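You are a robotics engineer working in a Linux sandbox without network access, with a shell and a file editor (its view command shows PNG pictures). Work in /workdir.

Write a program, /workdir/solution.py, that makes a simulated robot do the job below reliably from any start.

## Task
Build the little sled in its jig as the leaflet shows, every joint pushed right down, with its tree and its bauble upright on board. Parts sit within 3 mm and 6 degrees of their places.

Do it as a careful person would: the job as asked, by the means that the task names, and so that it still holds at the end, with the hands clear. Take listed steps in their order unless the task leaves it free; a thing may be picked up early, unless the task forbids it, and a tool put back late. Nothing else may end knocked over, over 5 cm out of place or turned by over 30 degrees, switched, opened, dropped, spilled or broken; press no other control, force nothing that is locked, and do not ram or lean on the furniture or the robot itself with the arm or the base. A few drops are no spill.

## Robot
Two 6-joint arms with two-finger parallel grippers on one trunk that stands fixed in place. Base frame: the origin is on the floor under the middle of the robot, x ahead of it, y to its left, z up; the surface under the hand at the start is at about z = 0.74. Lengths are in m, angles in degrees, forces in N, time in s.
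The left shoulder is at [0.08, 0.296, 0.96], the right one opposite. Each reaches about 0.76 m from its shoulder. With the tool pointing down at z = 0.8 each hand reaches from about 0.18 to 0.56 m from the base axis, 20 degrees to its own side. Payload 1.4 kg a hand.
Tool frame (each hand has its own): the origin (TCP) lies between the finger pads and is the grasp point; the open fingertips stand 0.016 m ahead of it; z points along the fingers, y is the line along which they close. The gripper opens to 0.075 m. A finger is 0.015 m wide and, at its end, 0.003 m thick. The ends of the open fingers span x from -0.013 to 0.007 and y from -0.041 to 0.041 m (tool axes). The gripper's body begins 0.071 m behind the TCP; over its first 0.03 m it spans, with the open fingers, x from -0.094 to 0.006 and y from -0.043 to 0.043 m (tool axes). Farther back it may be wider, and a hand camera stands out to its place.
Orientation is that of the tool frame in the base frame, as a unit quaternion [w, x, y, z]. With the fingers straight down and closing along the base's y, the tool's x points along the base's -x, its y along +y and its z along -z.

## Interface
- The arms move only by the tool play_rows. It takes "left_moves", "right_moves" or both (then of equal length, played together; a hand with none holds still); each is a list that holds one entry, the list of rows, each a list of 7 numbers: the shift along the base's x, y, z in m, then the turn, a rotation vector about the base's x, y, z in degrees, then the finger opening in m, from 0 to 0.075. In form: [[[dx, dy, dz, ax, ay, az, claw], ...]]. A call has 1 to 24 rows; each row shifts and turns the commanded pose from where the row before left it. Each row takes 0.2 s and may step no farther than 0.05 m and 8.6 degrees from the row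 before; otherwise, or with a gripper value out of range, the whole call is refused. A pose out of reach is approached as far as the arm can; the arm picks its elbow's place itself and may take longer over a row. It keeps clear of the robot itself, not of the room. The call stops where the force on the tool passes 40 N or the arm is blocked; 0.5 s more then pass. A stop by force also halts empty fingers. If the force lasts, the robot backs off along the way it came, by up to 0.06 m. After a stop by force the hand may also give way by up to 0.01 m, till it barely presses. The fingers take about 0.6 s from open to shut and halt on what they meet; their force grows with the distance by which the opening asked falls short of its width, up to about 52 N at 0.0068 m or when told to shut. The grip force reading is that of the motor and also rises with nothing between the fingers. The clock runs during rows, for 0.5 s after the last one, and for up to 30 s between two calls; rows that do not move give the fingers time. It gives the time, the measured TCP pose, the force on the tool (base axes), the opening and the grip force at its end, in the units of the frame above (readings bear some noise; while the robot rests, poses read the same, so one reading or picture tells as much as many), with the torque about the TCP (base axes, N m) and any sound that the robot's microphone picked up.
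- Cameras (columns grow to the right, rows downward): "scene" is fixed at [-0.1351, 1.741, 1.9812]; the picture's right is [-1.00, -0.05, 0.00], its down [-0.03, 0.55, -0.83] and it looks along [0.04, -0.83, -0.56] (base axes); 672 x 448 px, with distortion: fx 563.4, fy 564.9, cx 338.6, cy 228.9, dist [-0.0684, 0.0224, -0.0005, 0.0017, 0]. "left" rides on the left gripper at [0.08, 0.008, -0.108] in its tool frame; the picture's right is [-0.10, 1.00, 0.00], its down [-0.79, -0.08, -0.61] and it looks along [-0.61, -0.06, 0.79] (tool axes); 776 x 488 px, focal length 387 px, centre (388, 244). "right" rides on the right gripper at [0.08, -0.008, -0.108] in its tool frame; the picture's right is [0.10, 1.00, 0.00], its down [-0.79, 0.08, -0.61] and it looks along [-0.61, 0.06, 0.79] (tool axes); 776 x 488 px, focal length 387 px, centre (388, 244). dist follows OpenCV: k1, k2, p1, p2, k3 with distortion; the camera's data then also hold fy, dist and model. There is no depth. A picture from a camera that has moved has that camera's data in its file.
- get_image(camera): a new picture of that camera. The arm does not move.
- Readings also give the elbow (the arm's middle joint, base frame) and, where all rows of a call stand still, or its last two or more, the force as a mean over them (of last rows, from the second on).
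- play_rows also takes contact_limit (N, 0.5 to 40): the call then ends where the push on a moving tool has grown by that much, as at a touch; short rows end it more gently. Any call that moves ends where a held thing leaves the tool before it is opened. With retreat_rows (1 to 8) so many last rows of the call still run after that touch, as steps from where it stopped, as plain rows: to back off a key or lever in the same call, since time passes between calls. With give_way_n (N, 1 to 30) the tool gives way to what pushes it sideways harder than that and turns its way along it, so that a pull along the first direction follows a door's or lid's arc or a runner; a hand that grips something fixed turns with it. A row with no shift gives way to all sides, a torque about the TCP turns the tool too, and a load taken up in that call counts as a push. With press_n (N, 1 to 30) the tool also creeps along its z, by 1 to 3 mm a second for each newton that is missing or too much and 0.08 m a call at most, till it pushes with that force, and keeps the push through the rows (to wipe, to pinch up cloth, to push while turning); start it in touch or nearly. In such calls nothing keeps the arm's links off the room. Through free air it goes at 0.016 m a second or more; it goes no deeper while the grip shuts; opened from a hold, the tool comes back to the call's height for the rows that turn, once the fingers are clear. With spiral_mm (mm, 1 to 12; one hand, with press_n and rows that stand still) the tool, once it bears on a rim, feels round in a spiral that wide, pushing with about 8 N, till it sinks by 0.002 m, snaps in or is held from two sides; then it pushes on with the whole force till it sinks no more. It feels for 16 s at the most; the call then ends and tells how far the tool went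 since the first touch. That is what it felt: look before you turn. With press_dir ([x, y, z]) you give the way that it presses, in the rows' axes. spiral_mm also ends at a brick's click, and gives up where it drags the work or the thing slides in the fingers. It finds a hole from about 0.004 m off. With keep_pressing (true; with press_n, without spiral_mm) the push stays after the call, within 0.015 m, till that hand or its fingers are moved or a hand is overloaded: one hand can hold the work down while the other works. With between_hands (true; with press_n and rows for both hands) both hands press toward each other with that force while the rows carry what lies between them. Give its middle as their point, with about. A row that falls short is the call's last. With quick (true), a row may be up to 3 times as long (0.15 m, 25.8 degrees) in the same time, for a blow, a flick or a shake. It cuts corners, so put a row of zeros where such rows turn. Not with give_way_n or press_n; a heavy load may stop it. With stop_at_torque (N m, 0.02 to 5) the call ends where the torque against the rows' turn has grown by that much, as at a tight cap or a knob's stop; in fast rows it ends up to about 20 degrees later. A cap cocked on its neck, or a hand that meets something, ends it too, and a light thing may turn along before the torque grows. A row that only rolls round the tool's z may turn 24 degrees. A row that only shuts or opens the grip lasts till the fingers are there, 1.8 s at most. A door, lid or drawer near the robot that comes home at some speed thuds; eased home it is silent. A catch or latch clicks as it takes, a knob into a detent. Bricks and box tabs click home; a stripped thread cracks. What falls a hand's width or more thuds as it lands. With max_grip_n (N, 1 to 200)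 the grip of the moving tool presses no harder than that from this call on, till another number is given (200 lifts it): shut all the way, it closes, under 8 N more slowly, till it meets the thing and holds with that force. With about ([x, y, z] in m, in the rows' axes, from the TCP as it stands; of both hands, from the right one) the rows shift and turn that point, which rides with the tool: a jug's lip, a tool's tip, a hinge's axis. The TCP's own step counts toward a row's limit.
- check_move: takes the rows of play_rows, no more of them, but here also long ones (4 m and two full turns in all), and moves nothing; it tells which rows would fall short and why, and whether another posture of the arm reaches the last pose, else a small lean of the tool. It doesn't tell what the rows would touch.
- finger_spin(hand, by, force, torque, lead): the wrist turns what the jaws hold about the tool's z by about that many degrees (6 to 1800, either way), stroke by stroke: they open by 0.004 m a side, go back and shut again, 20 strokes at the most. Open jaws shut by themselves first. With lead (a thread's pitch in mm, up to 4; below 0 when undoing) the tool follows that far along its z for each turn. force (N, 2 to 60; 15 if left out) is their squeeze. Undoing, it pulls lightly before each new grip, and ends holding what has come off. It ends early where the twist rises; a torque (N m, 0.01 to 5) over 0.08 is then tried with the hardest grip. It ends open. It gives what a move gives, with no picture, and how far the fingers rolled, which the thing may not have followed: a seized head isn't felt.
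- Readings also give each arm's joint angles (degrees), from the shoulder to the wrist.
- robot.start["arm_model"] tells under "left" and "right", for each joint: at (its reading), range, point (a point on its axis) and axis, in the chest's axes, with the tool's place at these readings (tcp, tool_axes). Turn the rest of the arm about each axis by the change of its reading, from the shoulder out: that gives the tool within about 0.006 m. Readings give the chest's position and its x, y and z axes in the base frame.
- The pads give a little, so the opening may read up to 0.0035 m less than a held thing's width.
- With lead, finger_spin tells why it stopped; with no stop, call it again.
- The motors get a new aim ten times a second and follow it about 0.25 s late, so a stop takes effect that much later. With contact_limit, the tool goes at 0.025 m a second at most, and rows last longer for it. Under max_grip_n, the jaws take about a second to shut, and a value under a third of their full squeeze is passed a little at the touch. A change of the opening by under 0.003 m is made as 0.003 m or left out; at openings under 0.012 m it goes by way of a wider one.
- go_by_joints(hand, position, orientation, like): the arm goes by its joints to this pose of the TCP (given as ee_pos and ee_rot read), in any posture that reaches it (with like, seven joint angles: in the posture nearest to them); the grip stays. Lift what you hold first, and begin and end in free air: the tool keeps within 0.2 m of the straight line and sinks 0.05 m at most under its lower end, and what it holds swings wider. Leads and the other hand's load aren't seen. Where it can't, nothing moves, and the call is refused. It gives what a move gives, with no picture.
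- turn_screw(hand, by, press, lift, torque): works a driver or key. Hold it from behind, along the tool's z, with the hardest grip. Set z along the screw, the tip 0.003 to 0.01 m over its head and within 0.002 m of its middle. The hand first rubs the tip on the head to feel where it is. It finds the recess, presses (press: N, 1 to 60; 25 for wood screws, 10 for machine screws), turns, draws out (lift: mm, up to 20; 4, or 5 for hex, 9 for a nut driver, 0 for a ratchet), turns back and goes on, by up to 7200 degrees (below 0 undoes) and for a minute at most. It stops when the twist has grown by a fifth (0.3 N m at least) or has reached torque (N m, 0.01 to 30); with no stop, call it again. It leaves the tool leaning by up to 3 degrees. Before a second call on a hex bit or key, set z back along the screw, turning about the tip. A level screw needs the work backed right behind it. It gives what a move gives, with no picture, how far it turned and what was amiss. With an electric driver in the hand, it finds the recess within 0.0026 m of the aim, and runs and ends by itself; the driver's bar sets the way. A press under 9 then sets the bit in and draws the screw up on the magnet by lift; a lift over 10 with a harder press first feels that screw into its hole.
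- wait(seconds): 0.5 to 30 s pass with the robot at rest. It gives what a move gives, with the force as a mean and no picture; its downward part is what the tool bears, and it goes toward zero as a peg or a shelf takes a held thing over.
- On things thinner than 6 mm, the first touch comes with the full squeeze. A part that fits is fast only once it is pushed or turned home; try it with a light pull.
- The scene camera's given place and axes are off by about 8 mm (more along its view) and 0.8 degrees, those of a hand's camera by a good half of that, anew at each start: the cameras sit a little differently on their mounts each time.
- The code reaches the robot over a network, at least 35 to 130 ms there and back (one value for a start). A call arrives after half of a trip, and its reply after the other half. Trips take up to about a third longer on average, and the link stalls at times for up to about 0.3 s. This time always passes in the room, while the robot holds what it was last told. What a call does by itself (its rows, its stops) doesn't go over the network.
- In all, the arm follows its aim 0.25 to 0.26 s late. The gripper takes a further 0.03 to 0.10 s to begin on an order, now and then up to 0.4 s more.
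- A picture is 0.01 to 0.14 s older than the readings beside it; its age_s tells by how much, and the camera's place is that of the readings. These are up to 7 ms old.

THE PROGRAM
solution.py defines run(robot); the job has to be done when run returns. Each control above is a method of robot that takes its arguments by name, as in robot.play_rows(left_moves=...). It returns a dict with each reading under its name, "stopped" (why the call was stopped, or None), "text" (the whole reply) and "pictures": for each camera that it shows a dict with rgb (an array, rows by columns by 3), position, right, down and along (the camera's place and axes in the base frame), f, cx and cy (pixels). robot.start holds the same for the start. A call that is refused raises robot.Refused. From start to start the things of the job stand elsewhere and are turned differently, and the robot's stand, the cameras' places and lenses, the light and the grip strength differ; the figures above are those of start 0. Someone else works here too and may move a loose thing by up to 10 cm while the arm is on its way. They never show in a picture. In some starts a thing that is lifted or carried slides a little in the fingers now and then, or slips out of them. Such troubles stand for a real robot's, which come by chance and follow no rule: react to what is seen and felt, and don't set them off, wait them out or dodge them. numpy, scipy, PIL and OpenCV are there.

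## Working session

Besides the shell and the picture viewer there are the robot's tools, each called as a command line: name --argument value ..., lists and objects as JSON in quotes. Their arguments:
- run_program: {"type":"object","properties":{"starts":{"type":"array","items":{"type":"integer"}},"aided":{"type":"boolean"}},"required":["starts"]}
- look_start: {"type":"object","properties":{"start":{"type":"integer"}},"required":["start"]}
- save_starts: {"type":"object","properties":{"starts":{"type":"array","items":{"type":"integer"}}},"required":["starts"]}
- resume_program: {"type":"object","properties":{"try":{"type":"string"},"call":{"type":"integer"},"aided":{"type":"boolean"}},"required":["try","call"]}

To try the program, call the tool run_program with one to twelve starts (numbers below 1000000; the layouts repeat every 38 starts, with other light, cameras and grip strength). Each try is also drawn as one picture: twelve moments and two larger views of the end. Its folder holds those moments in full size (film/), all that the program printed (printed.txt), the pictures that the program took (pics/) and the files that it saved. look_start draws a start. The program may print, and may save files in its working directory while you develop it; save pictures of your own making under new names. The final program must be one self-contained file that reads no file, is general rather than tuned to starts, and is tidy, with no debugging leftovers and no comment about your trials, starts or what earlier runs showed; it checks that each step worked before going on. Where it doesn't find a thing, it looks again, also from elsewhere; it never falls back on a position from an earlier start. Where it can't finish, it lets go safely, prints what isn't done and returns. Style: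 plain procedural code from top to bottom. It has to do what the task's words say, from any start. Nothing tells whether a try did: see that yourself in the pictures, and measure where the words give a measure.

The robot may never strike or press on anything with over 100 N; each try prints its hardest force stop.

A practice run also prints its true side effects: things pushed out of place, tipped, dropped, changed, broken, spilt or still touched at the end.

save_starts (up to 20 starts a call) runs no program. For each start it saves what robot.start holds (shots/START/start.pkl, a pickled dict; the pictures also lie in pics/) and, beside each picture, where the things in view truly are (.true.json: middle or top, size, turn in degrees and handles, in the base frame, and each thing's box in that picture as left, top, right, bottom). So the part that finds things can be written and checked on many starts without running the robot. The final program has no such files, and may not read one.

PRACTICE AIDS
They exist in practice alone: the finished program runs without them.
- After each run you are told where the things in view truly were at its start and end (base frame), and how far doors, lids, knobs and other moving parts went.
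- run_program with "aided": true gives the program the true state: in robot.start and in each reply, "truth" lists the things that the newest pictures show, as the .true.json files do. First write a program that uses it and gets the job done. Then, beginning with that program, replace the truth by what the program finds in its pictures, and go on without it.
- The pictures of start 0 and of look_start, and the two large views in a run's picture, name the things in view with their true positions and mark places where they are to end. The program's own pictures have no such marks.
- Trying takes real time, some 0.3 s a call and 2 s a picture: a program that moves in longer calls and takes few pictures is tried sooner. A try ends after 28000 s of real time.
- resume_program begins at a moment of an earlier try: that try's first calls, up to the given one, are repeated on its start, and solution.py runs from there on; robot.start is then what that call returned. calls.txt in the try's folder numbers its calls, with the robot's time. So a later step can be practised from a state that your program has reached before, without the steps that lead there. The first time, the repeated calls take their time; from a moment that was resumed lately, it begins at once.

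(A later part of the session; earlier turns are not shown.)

```bash
cd /workdir && cat src/p8* && cat src/p9* && cat exp/e8.py dev/aid.py
```

```text
# ---------------------------------------------------------------- watching the work

STILL, LOOSE, IN_HAND = spread(0.7, 0.4, 0.3, 0.2), spread(5, 4, 1, 1.5), np.array([2 * MM, 0.4 * MM, 2 * MM, 1, 3, 1])
ON_SLED, IN_SLOT = spread(1.3, 0.8, 0.8), np.array([1.2 * MM, 0.3 * MM, 0.6 * MM, 2.5, 0.5, 0.2])


def reseat(name):
    """A built part is sought from its drawn place, slid along as last seen; a runner may lean in its slot."""
    thing, drawn = THINGS[name], drawn_place(name)
    aside = 3 * (thing["kind"] != "runner")
    thing["T"] = shifted(drawn, (gap(drawn, thing["T"])[:3] / MM).clip((-6, -aside, 0), (1, aside, 0)) * MM)
    thing["sd"] = ON_SLED if aside else IN_SLOT


def observe(hands, point, doubts={}, stages=NEAR, strained=None, reach=0.13):
    """Takes new pictures and fits the things around a point; those in doubts may be off by so much.
    A strained arm bends unseen by its motors, so its pose is taken from the pictures and nothing is learnt."""
    views = [look(hand) for hand in hands]
    for view in views:
        view["prior"] = view["prior"] + np.diag(spread(1.5, 0.4) ** 2) * (view["hand"] == strained)
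    names = [name for name, thing in THINGS.items() if name != "leaflet" and
             (name in doubts or distance_to(thing["shape"], place_of(name), point[None], reach + 0.05)[0] < reach)]
    for name in names:
        THINGS[name]["sd"] = doubts.get(name, FIXED if name == "jig" else STILL)
        if name in STATE["built"] and name not in doubts:
            reseat(name)
    result = fit(views, names, stages) if names else {}
    count = sum(n for name, (_, n) in result.items() if not THINGS[name]["hand"])
    if sum(share * n for name, (share, n) in result.items() if not THINGS[name]["hand"]) > 0.55 * count > 15:
        for view in views:
            if view["hand"] == strained:
                ARMS[strained]["T"] = view["T"]
            else:
                learn(view)
    STATE["latest"] = views
    return {name: share * count / (count + 3) for name, (share, count) in result.items()}


def set_fingers(hand, claw):
    """Opens or shuts empty fingers, after rising off whatever stands between or beside them."""
    T = ARMS[hand]["T"]
    sweep = np.concatenate([gripper_balls(width) for width in np.linspace(ARMS[hand]["width"], claw, 6)])
    if clearance(moved_balls(T, sweep)) < 8 * MM:
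        glide(hand, lifted(hand, T, way_out(T), 0.035))
    play(hand, [], claw=claw, rest=1)


def watch(hand, point, poses):
    """Puts the other hand where it sees a point across this hand's line of sight, out of the way of its poses."""
    other = other_than(hand)
    busy = np.concatenate([arm_balls(hand, posture_for(hand, T)) for T in poses])
    busy[:, 3] += 0.015 + 0.035 * (ARMS[hand]["holds"] is None or THINGS[ARMS[hand]["holds"]]["kind"] in SWAY)
    natural = heading(point - apply(STATE["base"], SHOULDERS[other]))
    bearing = natural + 0.6 * ((heading(poses[0][:, 1]) - natural + 90) % 180 - 90)
    camera = ARMS[other]["T"] @ ARMS[other]["camera"]
    seen = apply(inv(camera), point)
    if 0.2 < seen[2] < 0.42 and abs(seen[0]) < 0.45 * seen[2] and -0.5 < seen[1] / seen[2] < -0.12 \
            and abs(heading(point - camera[:3, 3]) - bearing) < 22 and ball_gap(arm_balls(other), busy) > ARM_GAP:
        return HANDS
    for T in islice(viewpoints(other, point, bearing, 33, busy), 3):
        if travel(other, T, False):
            return HANDS
    if ball_gap(arm_balls(other), busy) < ARM_GAP:
        travel(other, parking_pose(other), False)
    return (hand,)


def look_down(point, sides):
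    """Views of the table around a point, from above and from so many degrees to the side."""
    views = []
    for side in sides:
        for hand in sorted(HANDS, key=lambda h: norm(apply(STATE["base"], SHOULDERS[h]) - point)):
            other, bearing = other_than(hand), heading(point - apply(STATE["base"], SHOULDERS[hand])) + side
            parked = arm_balls(other, posture_for(other, parking_pose(other)))
            set_fingers(hand, CLAW_ROOM)
            if any(travel(hand, T) for T in islice(viewpoints(hand, point, bearing, 70 - abs(side) / 2, parked), 2)):
                observe([hand], point, {}, WIDE, reach=0.25)
                views.append(study(STATE["latest"][0]))
                break
    return views


def search(name, kind, point):
    """Looks for a part around a point, then all over the table; in the end a fair guess has to do.
    Returns whether it was found."""
    THINGS.pop(name, None)
    tour = [apply(STATE["base"], (x, y, TABLE)) for y, x in product((0.35, 0.05, -0.25, -0.52), (0.33, 0.58))]
    views, guess = [], best_of()
    for points, sides, reach in (([point], (-25, 30), 0.16), ([point], (-55,), 0.16), (tour, (0,), 2)):
        views += [view for there in points for view in look_down(there, sides)]
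        spots = table_spots(views + STATE["views"], 0.005, 0.2 if reach < 1 else 0.08)
        spots = spots[norm(spots - point * (1, 1, 0)) < reach]
        for look_for in (guess_on_table, guess_askew)[:1 + (len(sides) == 1)]:
            guess = best_of(guess, look_for(name, kind, views, spots)) if views and guess[0] < 1 else guess
        if guess[0] > 1:
            break
    return enter(name, kind, guess, FAIR)


# ---------------------------------------------------------------- taking and setting down

SQUEEZE = {"tree": 32, "bauble": 12}
MATCH = {"runner": 0.6, "bearer": 0.58, "wide slat": 0.75, "narrow slat": 0.78, "backrest": 0.68, "tow bar": 0.52,
         "tree": 0.45, "bauble": 0.3}


def lifted(hand, T, way, height):
    """T moved along a way by so much, or by as much as the arm can reach."""
    poses = np.array([shifted(T, way * h) for h in np.linspace(height, 0, 12)])
    return poses[np.argmax(rough_joints(hand, poses)[1] > 2)]


def holding(hand):
    arm = ARMS[hand]
    return arm["width"] > 0.5 * arm["pinch"] and arm["squeeze"] > 2


def take_hold(hand, name):
    """Enters that the fingers have shut on a thing, which centres it between them."""
    arm, thing, pinch = ARMS[hand], THINGS[name], ARMS[hand]["grasp"]
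    miss = twist_of(inv(arm["T"]) @ thing["T"] @ pinch)
    thing.update(hand=hand, in_hand=twist(miss * (1, 0, 1, 0, 1, 0)) @ inv(pinch))
    arm["holds"] = name


def let_go(hand):
    """Takes the load off the arm, opens the fingers and draws them out."""
    arm = ARMS[hand]
    relax(hand)
    if arm["holds"]:
        THINGS[arm["holds"]].update(T=place_of(arm["holds"]), hand=None)
    arm["holds"] = None
    play(hand, [], claw=arm["width"] + CLAW_ROOM, rest=4, max_grip_n=200)
    rise(hand, way_out(arm["T"]))


def grasp(name, move, match):
    """Shuts the fingers on a thing as planned, if its edges match so well there. Returns what went wrong, if anything."""
    hand, thing = move["hand"], THINGS[name]
    arm, thing["T"] = ARMS[hand], move["from"]
    arm.update(grasp=move["grasp"], pinch=move["width"])
    pinch = move["lean"] @ move["grasp"]
    set_fingers(hand, move["width"] + CLAW_ROOM + 2 * abs(move["lean"][0, 2]) * bounds_of(thing["shape"])[1][2])
    scoop = max(-clearance(moved_balls(thing["T"] @ pinch, gripper_balls(arm["claw"])), ()), 0)
    grip = lambda out: lifted(hand, shifted(thing["T"] @ pinch, UP * scoop), way_out(thing["T"] @ pinch), out)
    if not travel(hand, grip(HOVER)):
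        return "no way"
    for doubt, stages, outs in ((LOOSE, WIDE, [0.02]), (LOOSE / 2, WIDE[1:], [0.02, 0.009, 0]), (LOOSE / 3, NEAR, [0])):
        share = observe([hand], thing["T"][:3, 3], {name: doubt}, stages)[name]
        note("pick", name, "%.2f" % share, mm(gap(move["from"], thing["T"])), mm(gap(grip(0), arm["T"])))
        if doubt is LOOSE and (share < match or not alike(thing["kind"], thing["T"], move["from"], 0.012)):
            return "moved"
        if any(settle(hand, grip(out), (1.8 if out else 1.1) * MM) for out in outs):
            break
    if miss_of(hand, grip(0)) > 4 * MM:
        let_go(hand)
        return "blocked"
    if scoop:
        bear(hand, arm["T"], arm["T"][:3, 3], [-2.5 * UP])
        play(hand, [], claw=0, rest=7, max_grip_n=7)
    play(hand, [], claw=0, rest=7, max_grip_n=SQUEEZE.get(thing["kind"], 200))
    note("width", arm["width"], arm["squeeze"], mm(gap(grip(0), arm["T"])))
    if not -6 * MM < arm["width"] - move["width"] < 3 * MM:
        let_go(hand)
        return "missed"
    thing["T"] = thing["T"] @ move["lean"]
    take_hold(hand, name)
    return None


def rise(hand, way):
    """Draws the hand out along a way, or else as its reach allows."""
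    start = ARMS[hand]["T"]
    nudge(hand, lifted(hand, start, way, 0.007))
    glide(hand, lifted(hand, start, way, HOVER), stride=0.012)
    if ARMS[hand]["T"][2, 3] - start[2, 3] < 0.015:
        play(hand, [joint_frames(hand, raised(hand, start, HOVER))[-1]], stride=0.012)


def lift(hand):
    """Raises what the hand holds straight up. Returns what went wrong, if anything."""
    rise(hand, UP)
    return None if holding(hand) else "dropped"


def measure_in_hand(hands, name, point):
    """Finds how the held part sits in the fingers, even if it has slid. Returns whether it was made out."""
    thing, enough = THINGS[name], MATCH[THINGS[name]["kind"]]
    guess = thing["in_hand"]
    best = observe(hands, point, {name: IN_HAND}, WIDE)[name], thing["in_hand"]
    angles = (0,) if name == "bauble" else (0, -12, 12, -26, 26)
    for angle, x, z in product(angles, (0, -8, 8), (0, 8)) if best[0] < enough else ():
        thing["in_hand"] = at(x, 0, z) @ pose(R=turn(y=angle)) @ guess
        share, count = fit([dict(view) for view in STATE["latest"]], [name], WIDE)[name]
        best = max(best, (share * count / (count + 3), thing["in_hand"]), key=lambda found: found[0])
    thing["in_hand"] = best[1]
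    if name == "bauble":
        find_cap(STATE["latest"], 6)
    note("held", name, "%.2f" % best[0], mm(twist_of(thing["in_hand"] @ inv(guess))))
    return best[0] > enough - 0.1


def touch_down(hand, grip, lowest):
    """Lowers the grip toward its goal in small steps, till something holds it up or it is at the lowest height."""
    heights = [np.inf] * 3
    for _ in range(20):
        heights.append(ARMS[hand]["T"][2, 3] - grip[2, 3])
        if heights[-1] < lowest + MM or heights[-4] - heights[-1] < 1.5 * MM \
                or nudge(hand, shifted(grip, UP * max(heights[-1] - 2.5 * MM, lowest))):
            break
    note("down", mm(gap(grip, ARMS[hand]["T"])), len(heights) - 4)


def bear(hand, grip, point, loads, rock=np.zeros(3)):
    """Bears on a point with one load (N) after the other, while the grip stays as high over its goal as
    it is and rocks once about that point (by a rotation vector)."""
    offset, aims = UP * (ARMS[hand]["T"][2, 3] - grip[2, 3]), []
    for load, (x, y) in zip(loads, arc(0, 0, 1, 45, 360, len(loads) - 1) + [(0, 0)]):
        T = pose(point + offset, turn(*(rock * y + UP * 0.7 * norm(rock) * x))) @ pose(-point) @ grip
        aims.append(loaded_aim(hand, T, load, point + offset))
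    return play(hand, aims, rest=1, stride=0.022)


# How a part goes in: the point that stands for its joints, the height (mm) at which they may first touch and
# that under which they have found their way, the force with which it feels for that and the most that takes
# it home, and how it is rocked while it feels.
FITS = {"runner": (X * 30, 8, 5.5, 4, 7, 0.6 * Y), "bearer": (UP * 10, 20, 18.5, 3, 28, 1.0 * X),
        "backrest": (UP * 10, 20, 18.5, 3, 28, 1.0 * X), "wide slat": (UP * 0, 10, 8.3, 3, 22, 1.0 * Y),
        "narrow slat": (UP * 0, 10, 8.3, 3, 22, 1.0 * Y), "tow bar": (UP * 0, 15, 11, 2, 18, 1.2 * X),
        "tree": (UP * 0, 11, 9.8, 4, 20, 1.5 * Y)}
HOME, SWAY, RAKE = 0.7, {"bearer": 0.75, "backrest": 0.4}, {"tow bar": 0.65}


def joint_of(kind, T):
    return apply(T, FITS[kind][0] * MM)


def joint_offset(hands, name, place, tag=(), pushing=None):
    """Measures how far (mm) the joints of a part that is held, or else only pushed, stand from their place."""
    thing = THINGS[name]
    doubt = spread(1.5, 2.5) if pushing else IN_HAND / 3
    result = observe(hands, joint_of(thing["kind"], place), {name: doubt}, WIDE[1:] if pushing else NEAR, pushing or thing["hand"])
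    joint = (joint_of(thing["kind"], place_of(name)) - joint_of(thing["kind"], place)) / MM
    note("  ", *tag, joint, mm(gap(place, place_of(name)))[3:], *[mm(gap(drawn_place(n), THINGS[n]["T"]))[[0, 2, 3] if THINGS[n]["kind"] == "runner" else [0, 1, 2]] for n in STATE["built"]][-3:], "%.2f" % result[name], "ADRIFT" * ARMS[pushing or thing["hand"]]["adrift"], *([(apply(ARMS[pushing]["T"], (0.004, 0, 0.016)) - apply(thing["T"], UP * 0.08)) / MM] if pushing else []))
    return joint


def feel_in(hand, hands, name, goal):
    """Stirs and rocks the held part under a light push till it drops into its joints. Returns whether it did."""
    thing = THINGS[name]
    _, _, found, feel, _, rock = FITS[thing["kind"]]
    side, force, last = np.zeros(2), 1.5, None
    for tries in range(14):
        joint = joint_offset(hands, name, goal, ("feel", np.r_[side, force]))
        if joint[2] < found or not holding(hand):
            break
        if tries:
            side = (side - (0.06 + 0.03 * force) * (2 * joint[:2] - last[:2])).clip(-1 - 0.25 * force, 1 + 0.25 * force)
            force = min(1.1 * force + 1, feel)
        stir, last = min(0.25 + 0.15 * tries, 1.5), joint
        loads = [np.r_[side + stir * np.array([y, x]), -force] for x, y in arc(0, 0, 1, 45, 360, 8) + [(0, 0)]]
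        if bear(hand, goal @ inv(thing["in_hand"]), joint_of(thing["kind"], goal), loads, rock):
            break
    return joint[2] < found


def off_runners(kind, place, y, height):
    """How far (mm) a part that is y off its place stands beside where it should: one that straddles the
    runners follows their lean till it is in their notches."""
    return y - (apply(drift_of(kind, place), place[:3, 3]) - place[:3, 3])[1] / MM * (kind in SWAY and height > 7.5)


def drive_home(hand, hands, name, place, ahead, short):
    """Pushes the held part down its joints till it is so much (mm) short of home, and so much ahead of its
    place while that is still free. A snug joint makes the sled lean, so where the part stalls the push grows
    and sways it; the push on the tow bar is raked, or the sled would tip. Returns whether it got there."""
    thing, force, stalls, last, finished, along = THINGS[name], 2.0, 0, np.inf, short > 0, 0
    kind, loads = thing["kind"], [np.zeros(3)]
    most, point = FITS[kind][4], joint_of(kind, place)
    for _ in range(40):
        x, y, height = joint_offset(hands, name, place, ("drive", loads[-1], len(loads)))
        y, stalls, last = off_runners(kind, place, y, height), (0 if last - height > 1 else stalls + 1), height
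        home, beside = height < short + HOME and (abs(y) < 1.3 or kind != "bearer"), kind in SWAY and height > 7.5 and abs(y) > 1.1
        if home and finished or force == most and stalls > 3 + 3 * beside or not holding(hand):
< truncated lines 286-522 >
...HINGS and mm(gap(last, THINGS[name]["T"])))
        if trouble in ("no way", "blocked", "missed"):
            shun(kind, move, dislike)
    return False


def inspect():
    """Measures the sled. Returns the built parts that are not seen in their places, and those that don't sit right."""
    shares, gone, amiss = observe(HANDS, UP * 0.05, {}, WIDE[1:]), [], []
    if "bauble" in STATE["built"]:
        find_cap(STATE["latest"], 30)
        shares["bauble"] = colour_score(SHAPES["bauble"], THINGS["bauble"]["T"][None], STATE["latest"], 100)[0]
    for name in STATE["built"]:
        kind, T, drawn = THINGS[name]["kind"], THINGS[name]["T"], drawn_place(name)
        offset, half = gap(drawn, T), CARRIED_BY.get(kind, (None, X * 80))[1]
        height = offset[2] / MM + abs(turn(*offset[3:]) @ half)[2] * (kind != "bauble")
        astray = norm(apply(T, middle_of(kind)) - apply(drawn, middle_of(kind))) / MM * (kind != "bauble")
        slant = np.degrees(np.arccos(min(T[:3, 2] @ drawn[:3, 2], 1))) * (kind != "tow bar")
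        if kind == "bearer" and "wide slat" in STATE["built"]:
            continue
        if shares[name] < MATCH[kind] - 0.15:
            gone.append(name)
        elif height > 2.1 or astray > 2.4 or slant > 4.5:
            amiss.append(name)
    note("sled", *["%s%s(%s|%.1f)" % (n[0], n[-1], " ".join("%.1f" % x for x in mm(gap(drawn_place(n), THINGS[n]["T"]))), shares[n]) for n in STATE["built"]])
    note_truth()
    if gone or amiss: note("FAULT", gone, amiss)
    return gone, amiss


def look_over_sled():
    """Puts the hands where they see the sled from either side."""
    for hand, side in zip(HANDS, (-35, 35)):
        other, middle = other_than(hand), UP * 0.05
        busy = arm_balls(other, posture_for(other, parking_pose(other)) if hand == HANDS[0] else None)
        bearing = heading(middle - apply(STATE["base"], SHOULDERS[hand])) + side / 2
        set_fingers(hand, CLAW_ROOM)
        any(travel(hand, T, hand == HANDS[0]) for T in islice(viewpoints(hand, middle, bearing, 42, busy), 3))


def press_again(name):
    """Takes hold of a built part where it is and drives it home."""
    place = STATE["built"].pop(name)
    move = not (name == "backrest" and poke_home(name, place)) and plan_move(name, [(place, 0)], 0, True)
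    note(name, "again", move and (move["hand"], "%.1f" % move["cost"]))
    if move and not grasp(name, move, 0):
        grip = ARMS[move["hand"]]["T"]
        seat(move["hand"], watch(move["hand"], place[:3, 3], [grip, shifted(grip, UP * HOVER)]), name, move["to"])
    STATE["built"][name] = place


def came_off(name):
    """Looks for a built part that is not seen in its place. Returns whether it lies somewhere else."""
    drawn, thing, place = drawn_place(name), THINGS.pop(name), STATE["built"].pop(name)
    kind, views = thing["kind"], [study(view) for view in STATE["latest"]]
    if not enter(name, kind, guess_among(name, kind, views, drawn[None], 4 * MM, 1, spread(3, 3, 4, 5), spread(3, 3))):
        search(name, kind, place[:3, 3])
    away = not alike(kind, THINGS.setdefault(name, thing)["T"], drawn, 0.015)
    STATE["built"].update({} if away else {name: place})
    return away


def mend(closely):
    """Checks the sled and puts right what is wrong with it. Returns the parts that stay wrong."""
    if not closely and not any(inspect()):
        return []
    for tries_left in range(2 + 2 * closely, -1, -1):
        look_over_sled()
        gone, amiss = inspect()
        keep("sled %d %d" % (len(STATE["built"]), tries_left))
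        if not gone + amiss or not tries_left:
            return gone + amiss
        kinds = {THINGS[name]["kind"]: name for name in STATE["built"]}
        carriers = [CARRIED_BY[kind][0] for kind in kinds if kind in CARRIED_BY]
        name = (gone + amiss)[0]
        kind, place = THINGS[name]["kind"], STATE["built"][name]
        if name in gone and kind not in carriers and came_off(name) or kind == "bauble":
            STATE["built"].pop(name, None)
            if not bring(name, kind, place):
                return [name]
        elif kind in carriers and kind != "wide slat":
            press_again(kinds.get("wide slat", kinds["bearer"]))
        else:
            press_again(name)


def hemmed_in():
    """The parts that the growing sled would put out of reach."""
    steps = [(name, place) for name, (_, place) in zip((n for kind in PARTS for n in names_of(kind)), STEPS) if name in THINGS]
    before, names = {name: (THINGS[name]["T"], grasp_cost(name)) for name, _ in steps}, []
    for name, place in steps:
        names += [name] * bool(grasp_cost(name) > before[name][1] + MOVE_COST)
        THINGS[name]["T"] = place
    for name, (T, _) in before.items():
        THINGS[name]["T"] = T
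    return names


def build():
    """Goes through the leaflet's steps. Returns what is left undone."""
    for name in hemmed_in() if not STATE["built"] else ():
        move_aside(name)
    for number, (kind, place) in enumerate(STEPS):
        if number < len(STATE["built"]): continue
        left = [name for name in names_of(kind) if name not in STATE["built"]]
        left.sort(key=lambda name: norm(THINGS[name]["T"][:3, 3] - place[:3, 3]) if name in THINGS else np.inf)
        if not bring(left[0], kind, place):
            return [f"{kind} not fitted" for kind, _ in STEPS[number:]]
        keep(left[0] + " end")
        wrong = mend(number == len(STEPS) - 1)
        if len(STATE["built"]) <= number:
            return [f"{name} came off" for name in wrong] + [f"{kind} not fitted" for kind, _ in STEPS[number + 1:]]
    return [f"{name} does not sit right" for name in wrong]


def clear_hands():
    for hand in HANDS:
        if ARMS[hand]["holds"]:
            glide(hand, shifted(ARMS[hand]["T"], -UP * 0.25), contact_limit=8)
            let_go(hand)
    for hand in HANDS:
        travel(hand, parking_pose(hand))
def go(robot):
    set_up(robot); STATE['built'] = {}; t0 = time.time()
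    survey(); note('survey', round(time.time() - t0), 'jig', mm(twist_of(inv(STATE['base'])))[[0,1,5]], 'missing', [n for k in list(PARTS)+['leaflet','rack','slat rest','ornament rack'] for n in names_of(k) if n not in THINGS])
    left = build(); clear_hands()
    note('FIN', left, round(time.time() - t0))

# ================= development aids (not in the final program)
import pickle, time
LOG = []
np.set_printoptions(suppress=True, linewidth=170)
def mm(v): v=np.array(v,float); return np.r_[v[:3]*1000, v[3:]].round(2)
class Rec:
    def __init__(s, r): s.r = r; s.start = r.start; s.Refused = r.Refused; s.n = 0; s.truth = {}; LOG.append(dict(call='start', r={k: v for k, v in r.start.items() if k != 'pictures'}))
    def __getattr__(s, name):
        f = getattr(s.r, name)
        def g(**kw):
            r = f(**kw); s.n += 1
            LOG.append(dict(call=name, kw=kw, n=s.n, r={k: v for k, v in r.items() if k != 'pictures'}))
            if 'truth' in r: s.last_truth = r['truth']
            return r
        return g
def dump(): pickle.dump(LOG, open('log.pkl', 'wb')); open('notes.txt', 'w').write('\n'.join(NOTES) + '\n')
NOTES = []
def note(*a):
    f = lambda x: '[' + ' '.join('%.1f' % v for v in x) + ']' if isinstance(x, np.ndarray) else '%.3g' % x if isinstance(x, float) else str(x)
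    NOTES.append('%d ' % getattr(STATE.get('robot'), 'n', 0) + ' '.join(map(f, a)))
KIND = {'sled runner': ('runner', (-12.9, 0, 33.6)), 'cross bearer': ('bearer', (0, 0, 16)), 'backrest': ('backrest', (0, 0, 40)), 'narrow slat': ('narrow slat', (0, 0, 3)),
        'wide slat': ('wide slat', (0, 0, 3)), 'tow bar': ('tow bar', (0, 0, 0)), 'small bauble': ('bauble', (0, 0, 9.5)), 'mini yarn tree': ('tree', (0, 0, 37.5)), 'slotted rack': ('rack', (0, 0, 5.5))}
def truth_poses(truth):
    out = []
    for t in (truth['things'] if isinstance(truth, dict) else truth):
        if t['name'] in KIND:
            kind, c = KIND[t['name']]
            out.append((kind, pose(t['centre'], turn(z=t['yaw'] + 90)) @ at(*-np.array(c, float)), t))
    return out
def aided_world(robot):
    P = truth_poses(robot.start['truth'])
    back = [T for k, T, t in P if k == 'backrest'][0]
    J = back @ at(-52.9, -261, -4)
    STATE['base'] = inv(J)
    take_readings(robot.start)
    add_thing('jig', 'jig', np.eye(4), spread(0, 0))
    count = {}
    for k, T, t in P:
        count[k] = count.get(k, 0) + 1
        name = k + (' %d' % count[k] if k in ('runner', 'bearer', 'narrow slat') else '')
        add_thing(name, k, STATE['base'] @ T, spread(3, 1, 0.5, 0.5))
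def overlay(view, name=None, names=None, crop=None, zoom=1):
    im = np.ascontiguousarray(np.clip(view['rgb'][..., ::-1] * 1.25, 0, 255).astype('u1'))
    im = cv2.resize(im, None, fx=zoom, fy=zoom, interpolation=cv2.INTER_CUBIC)
    C = inv(camera_of(view))
    scene = {n: (t['shape'], C @ place_of(n)) for n, t in THINGS.items()}
    for n in (names or scene):
        P, _, _ = visible_edges(view, *scene[n], [scene[m] for m in scene if m != n])
        for u, v in (pixels(view, P) + .5) * zoom: im[int(v), int(u)] = (0, 255, 0) if not THINGS[n]['hand'] else (255, 255, 0)
    P, _, _ = visible_edges(view, finger_shape(view['width']), inv(ARMS[view['hand']]['camera']), masked=False)
    for u, v in (pixels(view, P) + .5) * zoom: im[int(v), int(u)] = (0, 255, 255)
    if crop: im = im[crop[1] * zoom:crop[3] * zoom, crop[0] * zoom:crop[2] * zoom]
    im = im[::-1, ::-1]
    if name: cv2.imwrite(name, im)
    return im
DOWN = np.diag([-1.0, 1, -1])
def tool(x, y, z, yaw=0, pitch=0, roll=0): return pose(np.array([x, y, z]) * MM, turn(z=yaw) @ turn(y=-pitch) @ turn(x=roll) @ DOWN)
def snap():
    LOG.append(dict(call='snap', arms={h: dict(a) for h, a in ARMS.items()}, base=STATE['base'], things={n: {k: v for k, v in t.items() if k != 'shape'} for n, t in THINGS.items()}, state={'built': dict(STATE.get('built', {}))}))
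_look = look
def look(hand):
    snap(); v = _look(hand); LOG.append(dict(call='view', view={k: x for k, x in v.items() if k not in ('smooth', 'free', 'rgb')}, jpg=cv2.imencode('.jpg', v['rgb'], [cv2.IMWRITE_JPEG_QUALITY, 96])[1])); return v
def view_pose(h, target, az, el, dist, off=19):
    d = turn(z=az) @ turn(y=el) @ np.array([1., 0, 0])
    R = turn(z=az) @ turn(y=-(90 - el + off - 37.6)) @ DOWN
    return pose(np.array(target) * MM - d * dist * MM - R @ ARMS[h]['camera'][:3, 3], R)
def run_dir(run):
    import glob
    return sorted(glob.glob('/workdir/runs/' + ('%03d_*' % run if isinstance(run, int) else '%03d_start%d' % run)))[0]
def resume(robot, run, index=-1):
    import glob
    L = pickle.load(open(run_dir(run) + '/log.pkl', 'rb'))
    if index > 0: L = L[:[i for i, e in enumerate(L) if e.get('n') == index + 1][0]]; index = -1
    s = [e for e in L if e['call'] == 'snap'][index]
    SHAPES.update(make_shapes()); STATE.update(robot=robot, base=s['base']); STATE.update(s.get('state', {}))
    ARMS.update({h: dict(a) for h, a in s['arms'].items()})
    for n, t in s['things'].items(): THINGS[n] = {**t, 'shape': SHAPES[t['kind']]}
    for e in L[max(i for i, e in enumerate(L) if e is s):]:
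        for h in HANDS:
            for row in e.get('kw', {}).get(h + '_moves', [[]])[0]:
                A = ARMS[h]['aim']; ARMS[h]['aim'] = pose(A[:3, 3] + row[:3], turn(*row[3:6]) @ A[:3, :3]); ARMS[h]['claw'] = row[6]
    take_readings(robot.wait(seconds=0.5))
def run(robot):
    robot = Rec(robot)
    try: go(robot)
    finally: snap(); dump()

def keep(tag):
    snap()
    cv2.imwrite(tag.replace(' ', '_') + '.jpg', np.hstack([overlay(v) for v in STATE['latest']]))

def frame_state(hands, point, name, tag):
    arm = ARMS[THINGS[name]['hand'] or 'left']
    keepb = (arm['bias'].copy(), arm['covariance'].copy(), arm['T'].copy())
    arm['covariance'] = arm['covariance'] + np.diag(np.r_[[0.001 ** 2] * 3, np.zeros(24)])
    d = {n: spread(1.5, 2) for n in STATE['built']}
    if THINGS[name]['hand']: d[name] = IN_HAND / 2
    observe(hands, point, d, WIDE[1:])
    out = []
    for n in sorted(set(STATE['built']) | {name}):
        T = place_of(n); k = THINGS[n]['kind']
        P = STATE['built'].get(n, STATE.get('place'))
        e = mm(gap(nearest_twin(k, P, T), T)).round(1); out.append('%s%s(%s)' % (n[0], n[-1], ' '.join('%.1f' % x for x in e[:6])))
    print('    ', tag, ' '.join(out))
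    arm['bias'], arm['covariance'], arm['T'] = keepb

def resume_any(robot, options):
    """options: (run, start, global call). Picks the one whose last readings match."""
    r = robot.wait(seconds=0.5); best = None
    for run, start, n in options:
        L = pickle.load(open(run_dir((run, start)) + '/log.pkl', 'rb'))
        cut = [i for i, e in enumerate(L) if e.get('n') == n][0]
        while cut + 1 < len(L) and L[cut + 1]['call'] in ('view',): cut += 1
        nxt = [e for e in L[cut + 1:] if e['call'] == 'snap']
        L = L[:cut + 1]
        last = [e for e in L if 'left_ee_pos' in e.get('r', {})][-1]['r']
        d = sum(norm(np.subtract(last[h + '_ee_pos'], r[h + '_ee_pos'])) for h in HANDS)
        if best is None or d < best[0]: best = (d, L, n, (run, start), nxt)
    d, L, n, key, nxt = best
    s = [e for e in L if e['call'] == 'snap'][-1]
    SHAPES.update(make_shapes()); STATE.update(robot=robot, base=s['base']); STATE.update(s.get('state', {}))
    ARMS.update({h: dict(a) for h, a in s['arms'].items()})
    for name, t in s['things'].items(): THINGS[name] = {**t, 'shape': SHAPES[t['kind']]}
    for e in L[max(i for i, e in enumerate(L) if e is s):]:
        for h in HANDS:
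            for row in e.get('kw', {}).get(h + '_moves', [[]])[0]:
                A = ARMS[h]['aim']; ARMS[h]['aim'] = pose(A[:3, 3] + row[:3], turn(*row[3:6]) @ A[:3, :3]); ARMS[h]['claw'] = row[6]
    take_readings(r); robot.n = n + 1
    root = L[0].get('root', key); LOG[0]['root'] = root
    STATE['views'] = old_views(root); STATE['covered'] = covered_ground(STATE['views'])
    print('resumed', key, n, 'miss %.4f' % d)
def old_views(run, count=14):
    import glob
    L = pickle.load(open(run_dir(run) + '/log.pkl', 'rb')); out = []
    for e in [e for e in L if e['call'] == 'view'][:count]:
        v = dict(e['view']); v['rgb'] = cv2.imdecode(e['jpg'], 1); v['smooth'] = cv2.GaussianBlur(np.sqrt(v['rgb'].astype(np.float32) / 255), (0, 0), 0.7); mask_fingers(v); out.append(expect(v))
    return out
def note_truth():
    t = getattr(STATE.get('robot'), '__dict__', {}).get('last_truth')
    if not t: return
    out = []
    for kind, T, x in truth_poses(t):
        J = inv(STATE['base']); B = STATE['base'] if abs(heading(J[:, 0])) > 3 else pose(-(np.round((J[:3, 3] - (0.02, 0.03, 0)) / 0.05) * 0.05 + (0.02, 0.03, 0)))
        c = apply(B, x['centre']); c[2] = x['centre'][2] - TABLE
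        for k, place in STEPS:
            d = (c - apply(place, np.array(KIND[x['name']][1]) * MM)) / MM
            if k == kind and norm(d) < 25: out.append('%s(%.1f %.1f %.1f|%s)' % (kind[0] + kind[-1], *d, x.get('tilt')))
    note('true', *out)
```

```bash
cd /workdir && sed -n 283,440p src/p8_hands.py
```

```text
        y, stalls, last = off_runners(kind, place, y, height), (0 if last - height > 1 else stalls + 1), height
        home, beside = height < short + HOME and (abs(y) < 1.3 or kind != "bearer"), kind in SWAY and height > 7.5 and abs(y) > 1.1
        if home and finished or force == most and stalls > 3 + 3 * beside or not holding(hand):
            break
        if home:
            force, finished = min(1.3 * force + 3, most), True
        elif stalls and force < most:
            force, stalls = min(1.14 * force + 1.2, most), 1
        wish = (-ahead - x) / max(height - 10, 4) if height > 9 else 0.05 - 0.1 * x
        along = RAKE[kind] * min(force / 5, 1) if kind in RAKE else 0.35 * along + 0.65 * np.clip(wish, -0.3, 0.4)
        across = np.clip(-y / max(height - 11, 3), -0.7, 0.7) if beside else np.clip(-0.12 * y, -0.35, 0.35) * min(1, 6 / force)
        loads = [force * np.array([along, across, -1])]
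        if beside and height < 11.5:
            loads = [np.array([0, -np.sign(y) * min(0.8 * force, 15), -0.4 * force])] * 2 + [loads[0] * (1, 0.3, 1)]
        elif stalls and force > 4 and not (home or beside) and kind in SWAY:
            sway = min(SWAY[kind] * force, 10) * min(0.4 + 0.3 * abs(y), 1)
            loads = [loads[0] * (1, 0, 1) - Y * np.sign(y) * sway] * 2 + loads
        if bear(hand, place @ inv(thing["in_hand"]), point, loads):
            break
    return height < short + 2 * HOME


def straighten(hand, hands, name, place):
    """Eases a seated part sideways, and the leaning sled with it, till it stands over its place."""
    thing, side = THINGS[name], 0.0
    most = 11 if thing["kind"] == "bearer" or "slat" in thing["kind"] else 6
    for _ in range(11):
        load = np.array([0, side, -max(2, 1.1 * abs(side))])
        if bear(hand, place @ inv(thing["in_hand"]), joint_of(thing["kind"], place), [load]):
            break
        y = joint_offset(hands, name, place, ("straighten", side))[1]
        if abs(y) < 0.7 + 0.06 * abs(side) or abs(side) == most or not holding(hand):
            break
        side = np.clip(side - np.sign(y) * (min(0.3 + 0.3 * abs(y), 1) + 0.15 * abs(side) * (side * y < 0)), -most, most)


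def poke_home(name, place):
    """Rights the backrest and presses it home with shut fingertips on its crest, where a leaning hand gets
    though it can't pinch. Returns whether it got home."""
    thing, crest, tip, others = THINGS[name], UP * 0.08, np.array([4, 0, 16]) * MM, [n for n in THINGS if n != name]
    leans = np.arange(0, 56, 5).repeat(7)
    hands_at = np.array([pose(R=turn(z=yaw) @ turn(y=-lean) @ DOWNWARD) @ pose(-tip) for lean, yaw in zip(leans, [*range(-45, 46, 15)] * 12)])
    ends = [pose(apply(T, crest)) @ hands_at for T in (thing["T"], shifted(place, UP * 0.01))]
    room = np.min([clearance(moved_balls(grips, gripper_balls(0)), others) for grips in ends], 0)
    costs = np.array([sum(posture_costs(hand, grips) for grips in ends) + (leans / 25) ** 2 + 99 * (room < 0.012) for hand in HANDS])
    h, k = np.unravel_index(costs.argmin(), costs.shape)
    hand, over = HANDS[h], lambda height: pose(apply(thing["T"], crest) + UP * height) @ hands_at[k]
    set_fingers(hand, 0)
    note(name, "poke", hand, leans[k], float(costs.min()))
    if costs.min() > 50 or not travel(hand, over(0.03)):
        return False
    hands, arm = watch(hand, joint_of("backrest", place), [over(0), over(HOVER)]), ARMS[hand]
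    for _ in range(3):
        observe(hands, joint_of("backrest", place), {name: spread(1.5, 2)}, WIDE[1:])
        settle(hand, over(2 * MM + 2.5 * wander(hand, over(0))))
    touch_down(hand, over(0), -2 * MM)
    side, force, stalls, last, finished = np.zeros(2), 2.5, 0, np.inf, False
    for _ in range(45):
        x, y, height = joint_offset(hands, name, place, ("poke", np.r_[side, force]), hand)
        top, touch = apply(thing["T"], crest), apply(arm["T"], tip)
        miss = np.array([(apply(place, crest) - top)[0] / MM, -off_runners("backrest", place, y, height)])
        stalls, last, home = (0 if last - height > 1 else stalls + 1), height, height < HOME and abs(miss[0]) < 3
        if home and finished or force == 28 and stalls > 3 or norm((touch - top) * (1, 0.5, 1)) > 7 * MM:
            break
        if home:
            force, finished = min(1.3 * force + 3, 28), True
        elif stalls and force < (28 if abs(miss[0]) < 4 else 7):
            force, stalls = min(1.14 * force + 1.2, 28), 1
        side = (0.8 * side + (0.06 + 0.012 * force) * miss.clip(-4, 4) * (1, 2)).clip(-0.3 * force, 0.3 * force)
        point = touch + np.r_[miss.clip(-3, 3), 0] * MM
        if bear(hand, pose(point) @ hands_at[k], point, [np.r_[side, -force]]):
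            break
    relax(hand)
    rise(hand, UP)
    return home


def seat(hand, hands, name, place):
    """Drives the held part home, straightens the sled and lets go. A backrest that has to be held aslant
    goes in half way, and is then pressed home from above."""
    kind = THINGS[name]["kind"]
    aslant = kind == "backrest" and place[2, 2] < 0.999
    home = drive_home(hand, hands, name, place, 1.4 * (kind == "bearer" and len(STATE["built"]) == 2), 10 * aslant)
    if kind != "runner" and not aslant:
        straighten(hand, hands, name, place)
    keep(name + " in")
    leave(hand, hands, name)
    for _ in range(2 * (kind == "backrest" and (aslant or not home))):
        if poke_home(name, dict(STEPS)[kind]):
            break


def leave(hand, hands, name):
    seen = place_of(name)
    let_go(hand)
    THINGS[name]["T"] = seen
    observe(hands, apply(seen, middle_of(THINGS[name]["kind"])), {name: spread(2, 3)}, WIDE[1:])


def has_room(hand, T):
    """Whether the arm reaches T, and the fingers fit in there."""
    balls = moved_balls(T, gripper_balls(ARMS[hand]["width"]))
    return rough_joints(hand, T)[1] > -1 and clearance(balls) > -2 * MM


def put(name, move, goal_now):
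    """Carries the held thing over its place, measures it there and sets it in. Returns what went wrong, if anything."""
    hand, thing = move["hand"], THINGS[name]
    jointed = move["final"] and thing["kind"] in FITS
    entry = (FITS[thing["kind"]][1] if jointed else 2) * MM
    grip = lambda height: lifted(hand, goal_now() @ inv(thing["in_hand"]), UP, height)
    if not travel(hand, grip(entry + 0.025)):
        return "no way"
    point = apply(goal_now(), middle_of(thing["kind"]))
    hands = watch(hand, point, [grip(0), grip(HOVER)])
    if not holding(hand):
        return "dropped"
    if not (measure_in_hand(hands, name, point) and has_room(hand, grip(0))) and move["final"]:
        return "badly held"
    entry += MM + 2 * wander(hand, grip(0))
    for i in range(4):
        settle(hand, grip(entry))
        share = observe(hands, point, {name: IN_HAND / (2 + i)})[name]
        miss = gap(shifted(goal_now(), UP * entry), place_of(name))
        note("over", name, "%.2f" % share, "miss", mm(miss))
        if not holding(hand):
            return "dropped"
        if norm(miss[:2]) < (0.7 + 0.2 * i) * MM * (1 if move["final"] else 4):
            break
    keep(name + " over")
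    touch_down(hand, grip(0), (FITS[thing["kind"]][2] - 1.5 if jointed else 0 if name == "bauble" else -2) * MM)
    if not jointed:
        leave(hand, hands, name)
    elif feel_in(hand, hands, name, goal_now()):
        seat(hand, hands, name, move["to"])
    else:
        relax(hand)
        return lift(hand) or "not in"
    return None


def set_aside(hand, name, origin):
    """Lays the held part on a free stretch of the table, or else back where it came from."""
    thing = THINGS[name]
    poses = np.array([T for rest, cost in resting_places(name) if cost < 3 for T in twins(thing["kind"], rest)]).reshape(-1, 4, 4)
    grips = poses @ inv(thing["in_hand"])
    worth = np.minimum(rough_joints(hand, grips)[1], 12) / 12 - grips[:, 2, 2]
    roomy = (poses[k] for k in np.argsort(-worth)[:60] if has_room(hand, grips[k]))
    for T in [*islice(roomy, 3), origin]:
        if holding(hand) and not put(name, {"hand": hand, "final": False}, lambda: T):
            break
```

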